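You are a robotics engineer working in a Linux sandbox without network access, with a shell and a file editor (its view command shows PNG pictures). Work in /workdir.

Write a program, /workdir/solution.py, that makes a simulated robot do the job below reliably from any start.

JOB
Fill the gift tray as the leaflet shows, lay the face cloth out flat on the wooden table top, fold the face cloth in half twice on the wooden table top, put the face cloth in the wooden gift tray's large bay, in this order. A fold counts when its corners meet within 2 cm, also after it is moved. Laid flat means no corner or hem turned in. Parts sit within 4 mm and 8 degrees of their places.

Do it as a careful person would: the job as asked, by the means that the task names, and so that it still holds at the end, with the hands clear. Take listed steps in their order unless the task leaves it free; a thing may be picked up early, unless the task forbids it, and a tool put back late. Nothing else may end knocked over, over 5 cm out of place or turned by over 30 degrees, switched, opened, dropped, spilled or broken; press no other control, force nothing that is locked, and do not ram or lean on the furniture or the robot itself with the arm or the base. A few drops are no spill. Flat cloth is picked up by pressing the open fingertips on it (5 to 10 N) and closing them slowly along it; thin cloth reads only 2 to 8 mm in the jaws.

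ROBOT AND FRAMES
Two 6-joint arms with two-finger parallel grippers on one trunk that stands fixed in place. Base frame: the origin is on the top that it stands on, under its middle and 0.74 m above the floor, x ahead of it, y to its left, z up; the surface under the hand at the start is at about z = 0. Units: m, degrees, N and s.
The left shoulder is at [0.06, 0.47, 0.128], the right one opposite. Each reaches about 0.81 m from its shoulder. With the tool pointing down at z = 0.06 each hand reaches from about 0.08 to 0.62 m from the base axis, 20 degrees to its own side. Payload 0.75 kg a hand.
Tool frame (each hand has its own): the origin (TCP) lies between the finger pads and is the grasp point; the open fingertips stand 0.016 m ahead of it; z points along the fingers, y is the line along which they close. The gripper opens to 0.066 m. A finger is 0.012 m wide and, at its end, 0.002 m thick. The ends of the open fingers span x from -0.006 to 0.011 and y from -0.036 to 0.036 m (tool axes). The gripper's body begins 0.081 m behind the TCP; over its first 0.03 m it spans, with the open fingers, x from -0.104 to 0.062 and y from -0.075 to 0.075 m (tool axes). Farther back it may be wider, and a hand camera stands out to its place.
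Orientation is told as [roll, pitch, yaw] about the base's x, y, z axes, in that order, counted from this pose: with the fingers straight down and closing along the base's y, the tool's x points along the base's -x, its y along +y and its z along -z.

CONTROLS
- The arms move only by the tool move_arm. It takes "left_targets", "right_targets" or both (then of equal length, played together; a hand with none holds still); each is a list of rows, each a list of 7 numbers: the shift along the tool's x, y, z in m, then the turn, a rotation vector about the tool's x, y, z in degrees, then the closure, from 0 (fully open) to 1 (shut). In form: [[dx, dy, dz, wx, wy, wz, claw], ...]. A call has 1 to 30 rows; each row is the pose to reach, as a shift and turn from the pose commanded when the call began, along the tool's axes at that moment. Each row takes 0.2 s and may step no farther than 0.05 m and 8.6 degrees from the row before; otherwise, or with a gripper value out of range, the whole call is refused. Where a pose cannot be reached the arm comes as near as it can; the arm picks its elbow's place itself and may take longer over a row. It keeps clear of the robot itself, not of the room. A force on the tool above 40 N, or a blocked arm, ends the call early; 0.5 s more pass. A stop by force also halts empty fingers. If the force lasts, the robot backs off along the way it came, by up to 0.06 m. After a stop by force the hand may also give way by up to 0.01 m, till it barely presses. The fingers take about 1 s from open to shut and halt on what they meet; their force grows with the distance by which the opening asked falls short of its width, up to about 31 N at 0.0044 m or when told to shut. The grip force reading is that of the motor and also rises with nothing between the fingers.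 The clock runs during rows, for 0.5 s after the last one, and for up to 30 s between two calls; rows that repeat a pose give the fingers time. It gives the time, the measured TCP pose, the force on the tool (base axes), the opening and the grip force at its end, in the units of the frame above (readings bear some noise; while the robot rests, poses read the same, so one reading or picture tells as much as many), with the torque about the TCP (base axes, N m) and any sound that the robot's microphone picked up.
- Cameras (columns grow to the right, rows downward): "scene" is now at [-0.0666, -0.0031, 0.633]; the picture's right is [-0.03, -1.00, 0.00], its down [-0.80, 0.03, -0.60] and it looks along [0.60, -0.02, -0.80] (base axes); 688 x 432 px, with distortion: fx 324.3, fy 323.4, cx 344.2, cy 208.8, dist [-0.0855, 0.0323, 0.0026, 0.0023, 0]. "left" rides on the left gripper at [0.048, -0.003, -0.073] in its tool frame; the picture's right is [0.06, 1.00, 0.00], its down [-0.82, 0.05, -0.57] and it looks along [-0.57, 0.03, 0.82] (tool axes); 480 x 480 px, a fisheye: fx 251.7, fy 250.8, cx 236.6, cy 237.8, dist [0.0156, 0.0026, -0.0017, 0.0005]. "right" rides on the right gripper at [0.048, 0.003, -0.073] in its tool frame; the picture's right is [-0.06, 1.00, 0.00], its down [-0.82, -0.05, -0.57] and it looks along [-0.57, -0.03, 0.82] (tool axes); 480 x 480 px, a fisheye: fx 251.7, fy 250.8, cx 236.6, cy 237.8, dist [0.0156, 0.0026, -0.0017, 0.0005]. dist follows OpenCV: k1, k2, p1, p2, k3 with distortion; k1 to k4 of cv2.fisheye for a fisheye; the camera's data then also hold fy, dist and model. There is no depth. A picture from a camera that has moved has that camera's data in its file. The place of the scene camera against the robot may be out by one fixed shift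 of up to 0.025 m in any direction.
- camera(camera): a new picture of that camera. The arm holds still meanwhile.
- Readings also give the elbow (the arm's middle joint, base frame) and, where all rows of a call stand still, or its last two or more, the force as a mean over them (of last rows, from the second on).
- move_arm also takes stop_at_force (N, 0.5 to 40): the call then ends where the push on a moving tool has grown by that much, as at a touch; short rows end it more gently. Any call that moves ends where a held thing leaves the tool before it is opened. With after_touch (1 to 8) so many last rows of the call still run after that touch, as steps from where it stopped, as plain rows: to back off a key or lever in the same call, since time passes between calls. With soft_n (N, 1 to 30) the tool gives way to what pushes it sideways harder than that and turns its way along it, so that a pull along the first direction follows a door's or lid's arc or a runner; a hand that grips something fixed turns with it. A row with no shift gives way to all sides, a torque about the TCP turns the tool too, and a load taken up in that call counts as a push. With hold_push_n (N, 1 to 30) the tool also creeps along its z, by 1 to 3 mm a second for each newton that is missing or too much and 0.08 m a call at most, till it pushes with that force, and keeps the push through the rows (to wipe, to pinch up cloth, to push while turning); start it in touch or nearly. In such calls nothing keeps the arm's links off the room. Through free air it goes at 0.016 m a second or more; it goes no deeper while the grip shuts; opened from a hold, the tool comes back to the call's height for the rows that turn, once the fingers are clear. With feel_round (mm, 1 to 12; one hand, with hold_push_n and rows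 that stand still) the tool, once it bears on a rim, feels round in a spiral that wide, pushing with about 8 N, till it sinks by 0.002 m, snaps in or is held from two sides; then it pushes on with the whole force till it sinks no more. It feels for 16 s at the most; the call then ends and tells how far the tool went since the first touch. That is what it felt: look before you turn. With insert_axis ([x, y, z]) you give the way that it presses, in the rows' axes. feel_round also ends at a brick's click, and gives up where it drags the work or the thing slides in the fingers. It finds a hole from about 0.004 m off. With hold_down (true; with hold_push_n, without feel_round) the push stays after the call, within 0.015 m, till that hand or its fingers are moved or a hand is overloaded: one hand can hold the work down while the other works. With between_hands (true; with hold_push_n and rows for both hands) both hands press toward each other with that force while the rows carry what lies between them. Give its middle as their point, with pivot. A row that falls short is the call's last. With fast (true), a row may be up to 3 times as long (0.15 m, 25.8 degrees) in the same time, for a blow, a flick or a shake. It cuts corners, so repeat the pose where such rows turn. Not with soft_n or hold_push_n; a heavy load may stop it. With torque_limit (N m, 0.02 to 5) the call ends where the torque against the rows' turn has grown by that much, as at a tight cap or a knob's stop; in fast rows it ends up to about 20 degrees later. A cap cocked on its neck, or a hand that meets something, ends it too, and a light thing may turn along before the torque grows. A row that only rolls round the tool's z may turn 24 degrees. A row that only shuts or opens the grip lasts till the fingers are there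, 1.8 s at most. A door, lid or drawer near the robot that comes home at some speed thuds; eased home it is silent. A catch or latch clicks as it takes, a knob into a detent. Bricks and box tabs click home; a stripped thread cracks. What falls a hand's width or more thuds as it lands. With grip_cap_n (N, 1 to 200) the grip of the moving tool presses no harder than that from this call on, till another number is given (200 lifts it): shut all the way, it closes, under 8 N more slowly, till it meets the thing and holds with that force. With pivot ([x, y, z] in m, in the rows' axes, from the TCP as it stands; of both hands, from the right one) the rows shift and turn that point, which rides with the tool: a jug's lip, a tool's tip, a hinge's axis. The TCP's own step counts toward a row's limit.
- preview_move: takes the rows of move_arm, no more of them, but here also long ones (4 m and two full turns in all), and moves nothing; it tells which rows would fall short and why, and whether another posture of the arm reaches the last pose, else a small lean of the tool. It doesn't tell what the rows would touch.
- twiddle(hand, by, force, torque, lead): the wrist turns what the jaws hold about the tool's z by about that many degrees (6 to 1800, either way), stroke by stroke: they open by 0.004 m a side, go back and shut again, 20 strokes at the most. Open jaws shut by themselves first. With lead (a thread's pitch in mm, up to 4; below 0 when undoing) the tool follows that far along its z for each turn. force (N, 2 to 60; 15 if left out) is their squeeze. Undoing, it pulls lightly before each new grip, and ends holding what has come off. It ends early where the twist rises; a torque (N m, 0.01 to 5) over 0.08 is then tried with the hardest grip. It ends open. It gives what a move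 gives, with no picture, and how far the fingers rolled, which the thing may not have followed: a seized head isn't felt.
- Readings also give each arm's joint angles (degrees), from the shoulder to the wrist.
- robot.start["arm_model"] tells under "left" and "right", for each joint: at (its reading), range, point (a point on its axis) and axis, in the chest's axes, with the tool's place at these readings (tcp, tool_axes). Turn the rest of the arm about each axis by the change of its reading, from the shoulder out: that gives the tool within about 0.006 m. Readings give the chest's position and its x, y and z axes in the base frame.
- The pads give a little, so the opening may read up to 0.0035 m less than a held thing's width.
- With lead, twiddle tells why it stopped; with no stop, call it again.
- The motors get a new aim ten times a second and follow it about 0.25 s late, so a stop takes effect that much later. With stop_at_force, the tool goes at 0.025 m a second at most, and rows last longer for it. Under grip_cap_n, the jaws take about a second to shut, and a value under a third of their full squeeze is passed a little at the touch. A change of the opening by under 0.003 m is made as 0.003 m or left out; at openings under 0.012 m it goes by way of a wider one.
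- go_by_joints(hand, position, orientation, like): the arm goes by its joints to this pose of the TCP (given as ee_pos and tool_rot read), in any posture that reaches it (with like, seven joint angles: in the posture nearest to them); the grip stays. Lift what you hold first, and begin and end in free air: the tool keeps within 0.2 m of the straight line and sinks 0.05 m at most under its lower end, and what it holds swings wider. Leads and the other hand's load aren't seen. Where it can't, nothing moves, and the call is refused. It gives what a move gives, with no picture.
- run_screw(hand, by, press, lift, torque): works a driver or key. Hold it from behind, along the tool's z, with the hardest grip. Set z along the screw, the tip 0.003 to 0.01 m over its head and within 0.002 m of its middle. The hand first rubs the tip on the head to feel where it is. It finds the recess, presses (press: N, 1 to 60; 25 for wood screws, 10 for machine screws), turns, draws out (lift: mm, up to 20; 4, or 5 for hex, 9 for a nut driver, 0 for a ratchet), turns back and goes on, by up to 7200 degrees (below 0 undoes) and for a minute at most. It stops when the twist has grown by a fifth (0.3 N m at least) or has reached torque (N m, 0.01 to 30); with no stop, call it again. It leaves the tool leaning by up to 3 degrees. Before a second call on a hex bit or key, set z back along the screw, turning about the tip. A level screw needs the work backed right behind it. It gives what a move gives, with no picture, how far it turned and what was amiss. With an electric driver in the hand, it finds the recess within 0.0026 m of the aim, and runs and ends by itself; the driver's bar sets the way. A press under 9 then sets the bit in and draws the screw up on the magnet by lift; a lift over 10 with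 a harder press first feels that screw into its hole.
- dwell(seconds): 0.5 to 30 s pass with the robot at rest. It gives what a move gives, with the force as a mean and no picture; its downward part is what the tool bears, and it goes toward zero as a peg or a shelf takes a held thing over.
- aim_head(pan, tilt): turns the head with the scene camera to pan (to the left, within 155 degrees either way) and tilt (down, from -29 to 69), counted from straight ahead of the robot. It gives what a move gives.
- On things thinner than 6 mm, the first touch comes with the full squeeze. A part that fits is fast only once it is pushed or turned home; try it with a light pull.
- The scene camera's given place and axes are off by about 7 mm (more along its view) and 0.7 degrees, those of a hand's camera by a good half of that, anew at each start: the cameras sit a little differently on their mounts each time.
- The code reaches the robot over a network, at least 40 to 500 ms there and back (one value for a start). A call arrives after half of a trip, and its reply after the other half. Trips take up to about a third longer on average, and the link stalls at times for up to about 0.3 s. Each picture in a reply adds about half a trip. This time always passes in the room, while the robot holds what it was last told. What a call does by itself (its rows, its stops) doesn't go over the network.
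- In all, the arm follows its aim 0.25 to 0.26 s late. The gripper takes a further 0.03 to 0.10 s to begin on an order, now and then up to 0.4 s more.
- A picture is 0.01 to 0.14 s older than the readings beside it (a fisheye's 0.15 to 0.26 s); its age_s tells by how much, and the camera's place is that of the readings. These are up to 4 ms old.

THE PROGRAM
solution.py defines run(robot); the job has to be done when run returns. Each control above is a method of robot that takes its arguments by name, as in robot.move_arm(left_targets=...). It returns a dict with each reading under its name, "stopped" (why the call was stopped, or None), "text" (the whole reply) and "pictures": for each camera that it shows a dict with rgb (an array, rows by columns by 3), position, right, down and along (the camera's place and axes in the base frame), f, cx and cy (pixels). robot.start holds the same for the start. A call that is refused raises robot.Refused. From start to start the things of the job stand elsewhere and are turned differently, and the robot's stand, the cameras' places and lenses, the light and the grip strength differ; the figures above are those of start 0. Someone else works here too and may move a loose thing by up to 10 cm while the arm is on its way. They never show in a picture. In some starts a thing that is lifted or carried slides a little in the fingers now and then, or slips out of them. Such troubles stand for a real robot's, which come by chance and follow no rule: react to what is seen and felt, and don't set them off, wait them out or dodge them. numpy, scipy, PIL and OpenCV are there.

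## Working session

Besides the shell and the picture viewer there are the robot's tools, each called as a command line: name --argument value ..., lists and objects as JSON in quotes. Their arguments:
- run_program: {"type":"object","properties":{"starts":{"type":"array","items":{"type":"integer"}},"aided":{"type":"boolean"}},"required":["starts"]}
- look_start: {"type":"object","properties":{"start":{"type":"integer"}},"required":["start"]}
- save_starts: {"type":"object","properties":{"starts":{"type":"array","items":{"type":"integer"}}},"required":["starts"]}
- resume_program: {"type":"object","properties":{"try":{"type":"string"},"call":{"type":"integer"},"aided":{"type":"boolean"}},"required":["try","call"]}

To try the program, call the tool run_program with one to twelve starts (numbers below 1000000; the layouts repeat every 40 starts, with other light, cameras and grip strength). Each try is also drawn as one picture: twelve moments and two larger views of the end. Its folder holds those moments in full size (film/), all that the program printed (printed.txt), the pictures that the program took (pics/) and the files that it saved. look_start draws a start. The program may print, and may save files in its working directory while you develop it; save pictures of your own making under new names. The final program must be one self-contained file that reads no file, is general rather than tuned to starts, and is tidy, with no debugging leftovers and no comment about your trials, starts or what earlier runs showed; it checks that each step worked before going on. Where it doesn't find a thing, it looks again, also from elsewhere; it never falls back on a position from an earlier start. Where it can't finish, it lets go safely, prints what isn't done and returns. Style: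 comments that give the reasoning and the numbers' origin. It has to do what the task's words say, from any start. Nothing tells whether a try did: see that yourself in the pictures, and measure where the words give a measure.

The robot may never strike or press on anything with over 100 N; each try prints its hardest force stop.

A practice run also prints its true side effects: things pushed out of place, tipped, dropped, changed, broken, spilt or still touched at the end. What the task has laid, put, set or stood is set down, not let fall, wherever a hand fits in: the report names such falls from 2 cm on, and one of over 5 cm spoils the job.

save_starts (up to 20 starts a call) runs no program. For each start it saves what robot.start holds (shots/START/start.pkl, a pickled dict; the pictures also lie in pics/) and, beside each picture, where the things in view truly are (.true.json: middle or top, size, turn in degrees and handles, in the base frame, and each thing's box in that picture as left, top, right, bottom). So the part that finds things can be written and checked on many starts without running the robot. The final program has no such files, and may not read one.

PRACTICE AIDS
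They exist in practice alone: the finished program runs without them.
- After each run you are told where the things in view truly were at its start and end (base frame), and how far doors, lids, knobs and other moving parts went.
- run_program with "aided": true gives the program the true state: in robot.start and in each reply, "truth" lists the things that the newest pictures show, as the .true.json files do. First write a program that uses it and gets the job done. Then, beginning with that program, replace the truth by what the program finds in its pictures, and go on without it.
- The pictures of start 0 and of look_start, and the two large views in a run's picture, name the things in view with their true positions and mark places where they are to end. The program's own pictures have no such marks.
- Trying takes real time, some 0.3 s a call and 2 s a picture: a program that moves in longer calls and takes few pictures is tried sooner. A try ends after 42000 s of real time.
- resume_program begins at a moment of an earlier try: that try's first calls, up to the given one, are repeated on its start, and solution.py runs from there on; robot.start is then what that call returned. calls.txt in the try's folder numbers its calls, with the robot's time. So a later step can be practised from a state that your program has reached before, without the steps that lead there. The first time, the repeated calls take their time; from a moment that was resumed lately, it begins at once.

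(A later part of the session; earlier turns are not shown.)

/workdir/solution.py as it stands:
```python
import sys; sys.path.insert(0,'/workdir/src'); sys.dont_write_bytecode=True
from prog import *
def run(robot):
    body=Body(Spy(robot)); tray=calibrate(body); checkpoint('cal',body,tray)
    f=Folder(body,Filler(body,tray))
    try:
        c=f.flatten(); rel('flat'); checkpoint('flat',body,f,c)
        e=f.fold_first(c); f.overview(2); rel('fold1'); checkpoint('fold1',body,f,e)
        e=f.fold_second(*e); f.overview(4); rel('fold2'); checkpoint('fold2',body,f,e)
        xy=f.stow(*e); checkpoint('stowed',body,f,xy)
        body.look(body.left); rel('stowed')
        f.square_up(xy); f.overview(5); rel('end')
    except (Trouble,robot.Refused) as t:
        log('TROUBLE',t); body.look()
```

View /workdir/tmp/m.png

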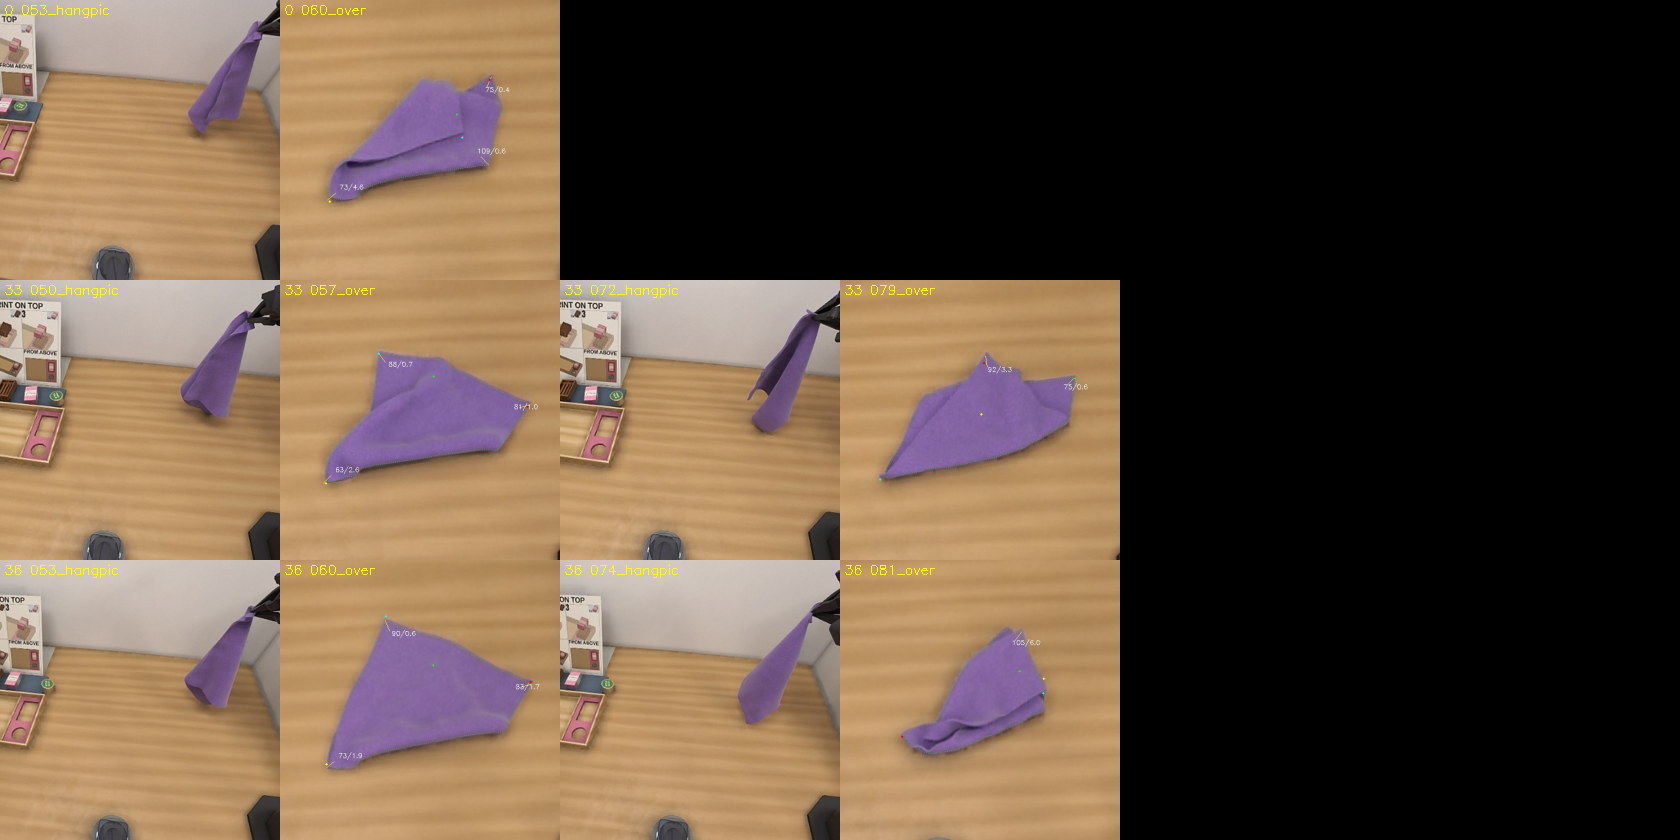

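```bash
cd /workdir; ls src tmp; wc -l src/*.py; cat src/h_cloth.py
```

```text
src:
__pycache__
a_geom.py
b_fit.py
c_things.py
d_arm.py
dbgtools.py
dev0.py
e_cal.py
exp.py
f_parts.py
g_outline.py
h_cloth.py
prog.py

tmp:
a.png
b.png
cal1.py
cal2.py
cal3.py
cal4.py
cal5.py
cl.sh
col.py
dbg.py
e1.py
err1.pkl
err1.py
err2.py
fr.py
kk.py
ks.py
last.sh
m.png
main_cal.py
main_cloth.py
main_parts.py
mont.py
o1.txt
o2.txt
ps.sh
rp
rp6.py
sheet.py
sheet0.png
sheet1.png
sheet2.png
sheet3.png
sheetb.png
t1.py
t2.py
v1.png
v2.png
   158 src/a_geom.py
   255 src/b_fit.py
    76 src/c_things.py
   226 src/d_arm.py
    78 src/dbgtools.py
   152 src/dev0.py
   122 src/e_cal.py
    46 src/exp.py
   249 src/f_parts.py
   116 src/g_outline.py
   270 src/h_cloth.py
  1560 src/prog.py
  3308 total
from g_outline import *
# ----------------------------------------------------------------------------
# The cloth: spread, folded toward the robot, folded from right to left, laid in the bay.
# ----------------------------------------------------------------------------
WORK_Y = -0.06              # middle line of the spread cloth: both hands reach all that they must from there
HANG = vec(0.46, -0.26)
STAGE = vec(0.25, 0.04)     # where a corner is dragged to, within reach of both hands
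PINCH_PUSH, PINCH_FORCE = 7, 14     # the full squeeze would leave lasting tucks; under 12 N the jaws stall
HEM_FORCE, HEM_OPENING = 10, 0.04
HOVER = 0.07                # the fingertips' height for a look from the hand
# Round the second fold the outer layer's way is longer by pi times the layers' spacing, some 22 mm.
# Shifting the first fold's upper layer by half of that shares it out between the two ends.
STAGGER = 0.011


def tips_at(xy, z, R):
    """The tool's pose that puts the middle of the fingertips there."""
    return pose(at(xy, z), R) @ pose(-FINGERTIP)


def tips_of(T):
    return apply(T, FINGERTIP)


def holds_cloth(arm):
    return 0.002 < arm.width < 0.025        # one pinched layer reads 4 to 6 mm, two read 8 to 13


class Folder:
    def __init__(self, body, filler):
        self.body, self.filler = body, filler
        self.left, self.right = body.arms
        self.sides = {self.left: 1, self.right: -1}

    # ---- seeing ----

    def overview(self, layers=1):
        park(self.body, *self.body.arms)
        view = self.body.look()
        outline = Outline(view, 0, layers * LAYER)
        note_cloth('over', view, outline)  #dbg
        return outline

    def close_up(self, arm, around, layers=1, floor=0.0, reach=0.11):
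        view = self.body.look(arm)
        outline = Outline(view, floor, floor + layers * LAYER, around, reach)
        note_cloth(arm.side, view, outline)  #dbg
        return outline

    def corner_from(self, arm, xy, layers=1, floor=0.0):
        """The corner near xy as the hand itself sees it: its own errors then drop out of its moves."""
        corner = self.close_up(arm, xy, layers, floor).corner_near(xy)
        if corner is None:
            raise Trouble("the face cloth's corner is not where it was")
        log('corner', arm.side, mm(corner.xy), 'from guess', mm(corner.xy - xy), '%.0f %.1f' % (corner.angle, 1000 * corner.rough))  #dbg
        return corner

    # ---- gripping ----

    def hover(self, spots, opening):
        """Brings the fingertips over their spots, {arm: (xy, yaw)}."""
        self.body.move({arm: [(tips_at(xy, z, down(yaw)), opening) for z in (0.10, HOVER)]
                        for arm, (xy, yaw) in spots.items()})

    def press(self, spots, height, push):
        """Presses the fingertips on their spots, where the cloth is that high.  Gives where they came down."""
        def lower(*heights, **options):
            self.body.move({arm: [(tips_at(xy, z, down(yaw)), None) for z in heights]
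                            for arm, (xy, yaw) in spots.items()}, **options)

        lower(0.05, height + 0.014)
        self.body.settle(list(spots), 0.002, 4)
        lower(height - 0.002, step=0.006, touching=True)
        self.body.grip(spots, None, 5, hold_push_n=push)
        for arm, (xy, _) in spots.items(): log('landed', arm.side, mm(tips_of(arm.pose) - at(xy, 0)), STATE['reply'][arm.side + '_force'])  #dbg
        return {arm: tips_of(arm.pose)[:2] for arm in spots}

    def lift(self, arms, height):
        for arm in arms:
            self.body.rejoin(arm, pose(UP * height) @ arm.pose)

    def pinch(self, arms, push=PINCH_PUSH, force=PINCH_FORCE):
        """Shuts the pressed fingers slowly and lifts what they have got off the table."""
        if self.body.grip(arms, 0, 5, hold_push_n=push, grip_cap_n=force):
            self.body.grip(arms, 0, hold_push_n=push)       # the buckling cloth can pass for a slip
        for arm in arms: log('pinched', arm.side, 'w %.4f' % arm.width, mm(tips_of(arm.pose)), STATE['reply'][arm.side + '_finger_force'])  #dbg
        self.lift(arms, 0.012)

    def carry(self, paths, step=0.025, touching=False):
        """Moves the hands that hold the cloth through their poses, {arm: [pose, ...]}."""
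        goals = {arm: [(T, None) for T in path] for arm, path in paths.items()}
        if not all(map(holds_cloth, paths)) or self.body.move(goals, step, touching=touching):
            raise Trouble('the face cloth was not held')

    def release(self, arms, opening, step=0.025):
        self.body.grip(arms, opening)
        self.body.move({arm: [(pose(UP * 0.06) @ arm.aim, None)] for arm in arms}, step)

    def take_hem(self, ends, across):
        """Both hands pinch the hem between two corners, {arm: xy}; the cloth lies toward `across` of it.

        The outer finger comes down just beside the hem.  The inner one doesn't slip on the cloth, so its
        spot is what the jaws hold.  Gives that spot from each corner: along the hem to the left, and across.
        """
        def axes():
            along = unit(ends[self.left] - ends[self.right])
            return np.array([along, left_of(along) * np.sign(left_of(along) @ across)])

        def spots():
            return {arm: (ends[arm] + (-0.022 * side, 0.014) @ axes(), heading(-side * axes()[0]))
                    for arm, side in self.sides.items()}

        self.hover(spots(), HEM_OPENING)
        ends = {arm: self.corner_from(arm, xy).xy for arm, xy in ends.items()}
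        landed = self.press(spots(), LAYER, PINCH_PUSH)
        held = {arm: axes() @ (landed[arm] - ends[arm]) + (0, arm.width / 2) for arm in ends}
        self.pinch(list(ends), force=HEM_FORCE)
        return held

    # ---- spreading ----

    def set_down(self, ends):
        """Lays pinched hems on the table, {arm: (xy, yaw, toward the cloth)}, and undoes the pinch
        in touch with the inner finger at rest: that irons its crease out."""
        self.carry({arm: [tips_at(xy, 0.003, down(yaw))] for arm, (xy, yaw, _) in ends.items()}, 0.008, touching=True)
        self.body.move({arm: [(tips_at(xy - across * HEM_OPENING / 2, 0.003, down(yaw)), HEM_OPENING)]
                        for arm, (xy, yaw, across) in ends.items()}, rows=6, touching=True)
        self.lift(ends, 0.04)

    def drag(self, corner):
        """Draws the cloth by a corner to where both hands reach it."""
        arm, yaw = self.right, heading(corner.edges[1])
        self.hover({arm: (corner.xy + (0.014, 0.022) @ np.array(corner.edges), yaw)}, HEM_OPENING)
        corner = self.corner_from(arm, corner.xy)
        start = self.press({arm: (corner.xy + (0.014, 0.022) @ np.array(corner.edges), yaw)}, LAYER, PINCH_PUSH)[arm]
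        self.pinch([arm], force=HEM_FORCE)
        self.carry({arm: [tips_at(start + 0.05 * corner.inward, 0.14, down(yaw)), tips_at(HANG, 0.38, down(yaw, 50, 30))]})
        note_head(self.body, 'hang'); keep(self.body.look(), [], 'hangpic')  #dbg
        self.carry({arm: [tips_at(HANG + u * (STAGE - HANG), z, down(yaw, lean, 50)) for u, z, lean in
                          ((0.1, 0.30, 45), (0.7, 0.08, 15), (1, 0.016, 0))]})
        self.set_down({arm: (STAGE, yaw, corner.edges[0])})

    def spread(self, first, second):
        """Lifts the cloth by the hem between two corners till it hangs, and lays it down toward the robot."""
        held = self.take_hem({self.left: first.xy, self.right: second.xy}, first.inward + second.inward)
        half = (SIDE + held[self.left][0] - held[self.right][0]) / 2 - 0.003

        def both(*way):     # x, z and lean of the fingertips; the lean lets the arms reach high enough
            return {arm: [tips_at((x, WORK_Y + side * half), z, down(-90 * side, lean, -45 * side)) for x, z, lean in way]
                    for arm, side in self.sides.items()}

        self.carry(both((0.27, 0.06, 0), (0.445, 0.305, 40), (0.445, 0.255, 40), (0.275, 0.05, 20), (0.20, 0.016, 0)))
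        self.set_down({arm: (vec(0.19, WORK_Y + side * half), -90 * side, vec(1, 0)) for arm, side in self.sides.items()})

    def free_edges(self, outline):
        """Pairs of corners that have one whole edge of the cloth between them, counter-clockwise."""
        return [(a, b) for a in outline.corners for b in outline.corners
                if abs(np.linalg.norm(b.xy - a.xy) - SIDE + 0.005) < 0.025
                and min(a.edges[0] @ unit(b.xy - a.xy), b.edges[1] @ unit(a.xy - b.xy)) > 0.9
                and outline.deviation(a.xy, b.xy) < 0.02]

    def can_take(self, arm, corner):
        return all(arm.reaches(tips_at(corner.inside(0.035), z, down(heading(corner.inward)))) for z in (0, 0.13))

    def flatten(self):
        """Gives the corners of the flat cloth, counter-clockwise from the near left one."""
        for _ in range(3):
            outline = self.overview()
            edges = sorted(self.free_edges(outline), key=lambda e: -unit(e[1].xy - e[0].xy) @ (0, -1))
            log('flatten', len(outline.corners), len(edges), '%.4f' % outline.area)  #dbg
            if len(edges) == 4:
                first = outline.corners.index(edges[0][0])
                return [c.xy for c in outline.corners[first:] + outline.corners[:first]]
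            edges = [(a, b) for a, b in edges if (b.xy - a.xy)[1] < -0.1
                     and self.can_take(self.left, a) and self.can_take(self.right, b)]
            corners = [c for c in outline.corners if self.can_take(self.right, c)]
            if edges:
                self.spread(*edges[0])
            elif corners:
                self.drag(min(corners, key=lambda c: c.inward @ unit(STAGE - c.xy)))
        raise Trouble('the face cloth is not laid flat')

    # ---- folding ----

    def swing(self, starts, ends, stations):
        """Carries the held edge over an arc; stations are (share of the way, the fingertips' height)."""
        self.carry({arm: [tips_at(starts[arm] + u * (ends[arm] - starts[arm]), z, arm.aim[:3, :3]) for u, z in stations]
                    for arm in starts})

    def fold_first(self, corners):
        """Both hands bring the far edge onto the near one."""
        near, far = ({self.left: corners[i], self.right: corners[j]} for i, j in ((0, 1), (3, 2)))
        held = self.take_hem(far, corners[0] - corners[3])
        note_head(self.body, 'pinched1')  #dbg

        def ends():
            along = unit(near[self.left] - near[self.right])
            return {arm: near[arm] + (held[arm][0] + STAGGER) * along - held[arm][1] * left_of(along) for arm in near}

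        starts = {arm: tips_of(arm.aim)[:2] for arm in far}
        near = {arm: xy + 0.012 * unit(corners[3] - corners[0]) for arm, xy in near.items()}    # the pinch draws the cloth along
        self.swing(starts, ends(), ((0.05, 0.03), (0.25, 0.08), (0.5, 0.095), (0.7, 0.08)))
        near = {arm: self.corner_from(arm, xy).xy for arm, xy in near.items()}
        self.swing(starts, ends(), ((1, 0.028), (1, 0.012)))
        self.body.settle(self.body.arms, 0.0015, 3)
        for arm in near: log('fold1 held', mm(held[arm]), 'end err', mm(tips_of(arm.pose) - at(ends()[arm], 0.012)))  #dbg
        self.release(self.body.arms, 0.046)
        return near[self.left], near[self.right]

    def fold_second(self, open_left, open_right):
        """The right hand brings the middle of the right end, both layers, onto the left end."""
        arm, opening = self.right, 0.053
        along = unit(open_left - open_right)
        ahead = -left_of(along)
        right_end, left_end = open_right + 0.072 * ahead, open_left + 0.072 * ahead + STAGGER * along
        self.hover({arm: (right_end + 0.025 * along, heading(ahead))}, opening)
        inner = right_end + 0.05 * along
        right_end = inner - self.close_up(arm, right_end, 2).extent(inner, -along, 0.015) * along
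        landed = self.press({arm: (right_end + 0.025 * along, heading(ahead))}, 2 * LAYER, PINCH_PUSH)[arm]
        hem = (landed - right_end) @ along + arm.width / 2
        self.pinch([arm])
        note_head(self.body, 'pinched2')  #dbg
        left_end += ((landed - right_end) @ ahead) * ahead - 0.012 * along
        self.swing({arm: landed}, {arm: left_end - hem * along}, ((0.05, 0.03), (0.25, 0.08), (0.55, 0.09)))
        inner = left_end - 0.03 * along
        left_end = inner + self.close_up(arm, left_end, 2).extent(inner, along, 0.02) * along
        self.swing({arm: landed}, {arm: left_end - hem * along}, ((0.75, 0.072), (1, 0.038), (1, 0.02)))
        self.body.settle([arm], 0.0015, 3)
        log('fold2 hem %.1f' % (1000 * hem), 'left end', mm(left_end), 'end err', mm(tips_of(arm.pose) - at(left_end - hem * along, 0.02)))  #dbg
        self.release([arm], FULL_OPENING)
        return left_end - 0.072 * ahead, unit(ahead - along)

    # ---- into the tray ----

    def bay_corner(self):
        """The nearer corner between the bay's high walls, and the diagonal from it."""
        tray = self.filler.tray
        side = np.sign(tray[0, 1])
        return apply(tray, vec(-0.144, -0.099 * side, 0))[:2], tray[:2, :2] @ unit((1, side))

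    def stow(self, xy, inward):
        """Takes the four corners between the jaws, so that no layer can slide, and lays the stack in the bay."""
        arm, depth = self.left, 0.032
        self.hover({arm: (xy + depth * inward, heading(inward))}, FULL_OPENING)
        xy = self.corner_from(arm, xy, 4).xy
        start = xy + depth * inward
        self.press({arm: (start, heading(inward))}, LAYER, 4)
        self.pinch([arm], 4)
        corner, diagonal = self.bay_corner()
        end, R, R1 = corner + (depth + 0.018) * diagonal, down(heading(inward)), down(heading(diagonal))
        # It is peeled up toward its far corner, and laid down the other way round.
        self.carry({arm: [tips_at(start + 0.01 * inward, 0.06, R), tips_at(start + 0.06 * inward, 0.15, R),
                          tips_at(start + 0.11 * inward + (0, 0.05), 0.25, R), tips_at((0.28, 0.13), 0.29, R),
                          tips_at(end + 0.17 * diagonal, 0.29, R1)]}, 0.022)
        self.carry({arm: [tips_at(end + ahead * diagonal, z, R1) for ahead, z in
                          ((0.17, 0.20), (0.10, 0.15), (0.03, 0.06), (0, 0.025), (0, 0.012))]}, 0.014)
        self.release([arm], 0.05, 0.006)
        return end - depth * diagonal

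    def square_up(self, xy):
        """Slides the stack into the bay's corner, whose walls line its layers up."""
        body, arm = self.body, self.left
        corner, diagonal = self.bay_corner()
        R = down(heading(diagonal))
        xy = self.corner_from(arm, xy, 4, FLOOR).xy
        start = xy + 0.08 * diagonal
        end = start + corner - xy - 0.008 * diagonal
        body.go(arm, tips_at(start, 0.055, R), opening=0.03)
        body.go(arm, *[tips_at(spot, FLOOR + 0.014, R) for spot in (start, end)], step=0.005, touching=True)
        body.go(arm, pose(UP * 0.04) @ arm.pose, step=0.005)
```

```bash
cd /workdir; cat src/d_arm.py; cat tmp/main_cloth.py; cat build.py
```

```text
from c_things import *
# ----------------------------------------------------------------------------
# The arms.  All planning is done in true poses; an Arm turns them into commands,
# allowing for its joints' zero errors, their sag and their friction.
# ----------------------------------------------------------------------------
UPPER_ARM, FOREARM, HAND = vec(0.06, 0, 0.30), 0.30, 0.20       # links, from robot.start["arm_model"]
JOINT_LOW, JOINT_HIGH = vec(-170, -100, 12, -170, -100, -170), vec(170, 68, 172, 170, 122, 170)
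WRIST_TO_TOOL = vec([0, 0, 1], [0, 1, 0], [-1, 0, 0])
FRICTION = vec(0.15, 0.5, 0.35, 0.25, 0.25, 0.2)    # degrees that each joint trails its aim, rather less than more
FULL_OPENING = 0.066
FINGERTIP = vec(0.003, 0, 0.016)                    # middle of the fingers' ends, tool frame


class Trouble(Exception):
    """A step can't go on as planned."""


def claw_for(opening):
    return float(np.clip(1 - opening / FULL_OPENING, 0, 1))


def lost_hold(stopped):
    return bool(stopped) and 'left the' in stopped


def forward(shoulder, q):
    R = turn([0, 0, q[0]]) @ turn([0, q[1], 0])
    p = shoulder + R @ UPPER_ARM
    R = R @ turn([0, q[2] - 90, 0])
    p = p + FOREARM * R[:, 0]
    R = R @ Rotation.from_euler('XYX', q[3:], degrees=True).as_matrix()
    return pose(p + HAND * R[:, 0], R @ WRIST_TO_TOOL)


def inverse(shoulder, T):
    """Joint angles (elbow up) for a tool pose; beyond reach the arm comes out stretched."""
    w = T[:3, 3] - HAND * T[:3, 2] - shoulder
    upper, d = np.linalg.norm(UPPER_ARM), np.linalg.norm(w)
    rise = np.degrees(np.arcsin(w[2] / d))
    a, b = (np.degrees(np.arccos(np.clip((u * u + d * d - v * v) / (2 * u * d), -1, 1)))
            for u, v in ((upper, FOREARM), (FOREARM, upper)))
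    q0, q1 = heading(w), heading(UPPER_ARM[::2]) - rise - a
    q2 = 90 - q1 + b - rise
    M = (turn([0, 0, q0]) @ turn([0, q1 + q2 - 90, 0])).T @ T[:3, :3] @ WRIST_TO_TOOL.T
    wrist = np.arctan2(M[1, 0], -M[2, 0]), np.arccos(np.clip(M[0, 0], -1, 1)), np.arctan2(M[0, 1], M[0, 2])
    return np.r_[q0, q1, q2, np.degrees(wrist)]


class Arm:
    def __init__(self, side, start):
        self.side = side
        self.shoulder = vec(0.06, 0.47 if side == 'left' else -0.47, 0.128)
        self.zero_errors, self.shift = np.zeros(6), np.zeros(3)     # found by calibrate()
        self.sag = np.zeros(6)                                      # learnt from every free move
        self.update(start)
        self.command, self.claw = self.read, claw_for(self.width)
        self.aim = self.pose
        self.told_mount = np.linalg.inv(self.read) @ View(start['pictures'][side]).told
        self.mount = self.told_mount

    def update(self, reply):
        self.read = pose(reply[self.side + '_ee_pos'], tool_axes(reply[self.side + '_tool_rot']))
        self.width, self.angles = reply[self.side + '_grip_width'], reply[self.side + '_joint angles']

    def true(self, read):
        return pose(self.shift) @ forward(self.shoulder, inverse(self.shoulder, read) + self.zero_errors)

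    @property
    def pose(self):
        return self.true(self.read)

    def joints(self, T):
        """What the joints read when the tool is truly at T."""
        return inverse(self.shoulder, pose(-self.shift) @ T) - self.zero_errors

    def reaches(self, T):
        """An elbow opened to the limit above leaves room for sag; the stretched arm reads 11.3."""
        q = self.joints(T)
        return bool(np.all((q > JOINT_LOW) & (q < JOINT_HIGH)) and q[2] > 24)

    def way(self, T0, T):
        """The shift and turn from T0 to T; the long way round if the wrist's stop bars the short one."""
        d = offset(T, T0)
        if abs((self.joints(T) - self.joints(T0))[5] - d[3:] @ T0[:3, 2]) > 180:
            d[3:] -= 360 * unit(d[3:])
        return d

    def commands(self, poses):
        """Commands that lead each joint by its friction, in the direction that it has to go."""
        q = inverse(self.shoulder, self.read)
        lead = np.clip(inverse(self.shoulder, self.command) - q - self.sag, -FRICTION, FRICTION)
        out = []
        for T in poses:
            if not self.reaches(T):
                raise Trouble('the %s hand cannot reach %s' % (self.side, T[:3, 3].round(2)))
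            q, before = self.joints(T), q
            lead = np.clip(lead + 4 * (q - before), -FRICTION, FRICTION)
            out.append(forward(self.shoulder, q + self.sag + lead))
        return out

    def learn_sag(self):
        """What a joint at rest in free air trails by beyond its friction is sag."""
        trail = inverse(self.shoulder, self.command) - inverse(self.shoulder, self.read)
        self.sag = np.clip(np.clip(self.sag, trail - FRICTION, trail + FRICTION), -3, 3)

    def fingers(self, tool=None):
        """The fingers as part of a scene: first their tips, then the rest."""
        tool = self.pose if tool is None else tool
        return [(finger_model(self.width, *span), tool) for span in ((-0.025, 0.016), (-0.06, -0.025))]


class Body:
    """The robot: both arms, their moves and the cameras."""

    def __init__(self, robot):
        self.robot = robot
        self.left, self.right = self.arms = Arm('left', robot.start), Arm('right', robot.start)
        self.scene_pose = None
        self.at_rest = True

    def hear(self, reply):
        for arm in self.arms:
            arm.update(reply)
            if lost_hold(reply.get('stopped')):     # this ends both arms' commands where the tools are
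                arm.command, arm.aim = arm.read, arm.pose
        return reply

    def move(self, goals, step=0.04, rows=1, touching=False, **options):
        """Runs the arms through their waypoints together.  Gives why the move was stopped, or None.

        goals: {arm: [(pose or None, opening or None), ...]}, None keeping what is.
        """
        paths = {arm: [(arm.aim, arm.claw)] for arm in goals}
        for waypoints in zip(*goals.values()):
            legs = []
            for (arm, path), (T, opening) in zip(paths.items(), waypoints):
                T0, claw0 = path[-1]
                legs.append((path, T0, claw0, np.zeros(6) if T is None else arm.way(T0, T),
                             0 if opening is None else claw_for(opening) - claw0))
            # Rows may be 0.05 m and 8.6 degrees; the margin is for the friction lead.
            n = int(np.ceil(max([rows] + [max(np.linalg.norm(d[:3]) / step, np.linalg.norm(d[3:]) / 6.5) - 1e-6
                                          for _, _, _, d, _ in legs])))
            for path, T0, claw0, d, closing in legs:
                path += [(nudged(T0, d * k / n), claw0 + closing * k / n) for k in range(1, n + 1)]
        plans = {arm: list(zip(arm.commands([T for T, _ in path[1:]]), path[1:])) for arm, path in paths.items()}
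        for first in range(0, len(next(iter(plans.values()))), 30):
            stopped = self.play({arm: plan[first:first + 30] for arm, plan in plans.items()}, options)
            if stopped:
                return stopped
        if not touching:
            for arm in goals:
                arm.learn_sag()
        return None

    def play(self, plans, options):
        """One call of move_arm.  Rows count from the commanded pose, so that is kept track of."""
        targets = {}
        for arm, plan in plans.items():
            steps = [(np.linalg.inv(arm.command) @ command, claw) for command, (_, claw) in plan]
            targets[arm.side + '_targets'] = [
                np.r_[D[:3, 3], rotvec_of(D[:3, :3]), np.clip(claw, 0, 1)].tolist() for D, claw in steps]
        stopped = self.hear(self.robot.move_arm(**targets, **options))['stopped']
        self.at_rest = False
        for arm, plan in plans.items():
            arm.claw = plan[-1][1][1]
            if not stopped:
                arm.command, (arm.aim, _) = plan[-1]
            elif not lost_hold(stopped):
                # Other stops leave the command on its way, level with where the tool has got to.
                way = [arm.command] + [command for command, _ in plan]
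                way = [nudged(a, offset(b, a) * u) for a, b in zip(way, way[1:]) for u in np.linspace(0, 1, 5)]
                arm.command = min(way, key=lambda T: np.linalg.norm(T[:3, 3] - arm.read[:3, 3]))
                arm.aim = arm.pose
            log('   %s %s aim %s err %s w %.4f %s' % (arm.side[0], len(plan), mm(arm.aim[:3, 3]), mmdeg(offset(arm.pose, plan[-1][1][0])), arm.width, (stopped or '')[:150]))  #dbg
        return stopped

    def go(self, arm, *poses, opening=None, **options):
        return self.move({arm: [(T, opening) for T in poses]}, **options)

    def settle(self, arms, within=0.001, tries=8):
        """Repeats the aims till friction has let the tools get there."""
        for _ in range(tries):
            gaps = {arm: offset(arm.pose, arm.aim) for arm in arms}
            off = [arm for arm, d in gaps.items() if np.linalg.norm(d[:3]) > within or np.linalg.norm(d[3:]) > 0.8]
            if any(np.linalg.norm(gaps[arm][:3]) > 0.02 for arm in off):
                raise Trouble('an arm is held up')      # pushing on would only press harder
            if not off or self.move({arm: [(None, None)] for arm in off}):
                return

    def grip(self, arms, opening, rows=1, **options):
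        """Moves the fingers alone, so that a tool in touch keeps its push."""
        targets = {}
        for arm in arms:
            claws = np.linspace(arm.claw, arm.claw if opening is None else claw_for(opening), rows + 1)[1:]
            arm.claw = claws[-1]
            targets[arm.side + '_targets'] = [[0] * 6 + [float(claw)] for claw in claws]
        stopped = self.hear(self.robot.move_arm(**targets, **options))['stopped']
        self.at_rest = False
        return stopped

    def rejoin(self, arm, T):
        """A short free move by joints.  Unlike rows it names its end outright, so it settles
        the commanded pose, which stops and pressing leave uncertain by a centimetre."""
        [command] = arm.commands([T])
        angles = Rotation.from_matrix(command[:3, :3] @ FINGERS_DOWN).as_euler('xyz', degrees=True)
        stopped = self.hear(self.robot.go_by_joints(hand=arm.side, position=command[:3, 3].tolist(),
                                                    orientation=angles.tolist(), like=arm.angles))['stopped']
        self.at_rest = False
        arm.command, arm.aim = (arm.read, arm.pose) if stopped else (command, T)
        log('   %s rejoin aim %s err %s w %.4f %s' % (arm.side[0], mm(T[:3, 3]), mmdeg(offset(arm.pose, T)), arm.width, (stopped or '')[:150]))  #dbg
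        return stopped

    def look(self, arm=None):
        """A balanced picture, from a hand or else the head, with its camera's true pose."""
        if not self.at_rest and arm:        # a hand's picture is up to 0.26 s old
            self.hear(self.robot.dwell(seconds=0.5))
            self.at_rest = True
        name = arm.side if arm else 'scene'
        view = View(self.robot.camera(camera=name)['pictures'][name])
        if arm:
            view.read = view.told @ np.linalg.inv(arm.told_mount)
            view.tool = arm.true(view.read)
            view.T = view.tool @ arm.mount
        elif self.scene_pose is not None:
            view.T = self.scene_pose
        return balance(view)
def run(robot):
    body=Body(Spy(robot)); tray=calibrate(body); checkpoint('cal',body,tray)
    f=Folder(body,Filler(body,tray))
    try:
        c=f.flatten(); rel('flat'); checkpoint('flat',body,f,c)
        e=f.fold_first(c); f.overview(2); rel('fold1'); checkpoint('fold1',body,f,e)
        e=f.fold_second(*e); f.overview(4); rel('fold2'); checkpoint('fold2',body,f,e)
        xy=f.stow(*e); checkpoint('stowed',body,f,xy)
        body.look(body.left); rel('stowed')
        f.square_up(xy); f.overview(5); rel('end')
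    except (Trouble,robot.Refused) as t:
        log('TROUBLE',t); body.look()
"""python3 build.py dev [main.py] | final : joins src/[a-z]_*.py into solution.py"""
import sys,glob,re
mode=sys.argv[1]; out=[]
files=sorted(glob.glob('/workdir/src/[a-z]_*.py'))
for f in files:
    lines=[l for l in open(f).read().split('\n') if not re.match(r'from [a-z]_\w+ import \*',l)]
    if mode=='final': lines=[l for l in lines if not l.rstrip().endswith('#dbg')]
    out.append('\n'.join(lines).strip('\n'))
if mode=='dev':
    out.append(open('/workdir/src/dbgtools.py').read())
    open('/workdir/src/prog.py','w').write('\n\n\n'.join(out)+'\n')
    main=open(sys.argv[2]).read() if len(sys.argv)>2 else 'import prog\ndef run(robot):\n    prog.run(Spy(robot))\n'
    open('/workdir/solution.py','w').write("import sys; sys.path.insert(0,'/workdir/src'); sys.dont_write_bytecode=True\nfrom prog import *\n"+main)
else: open('/workdir/solution.py','w').write('\n\n\n'.join(out)+'\n')
```

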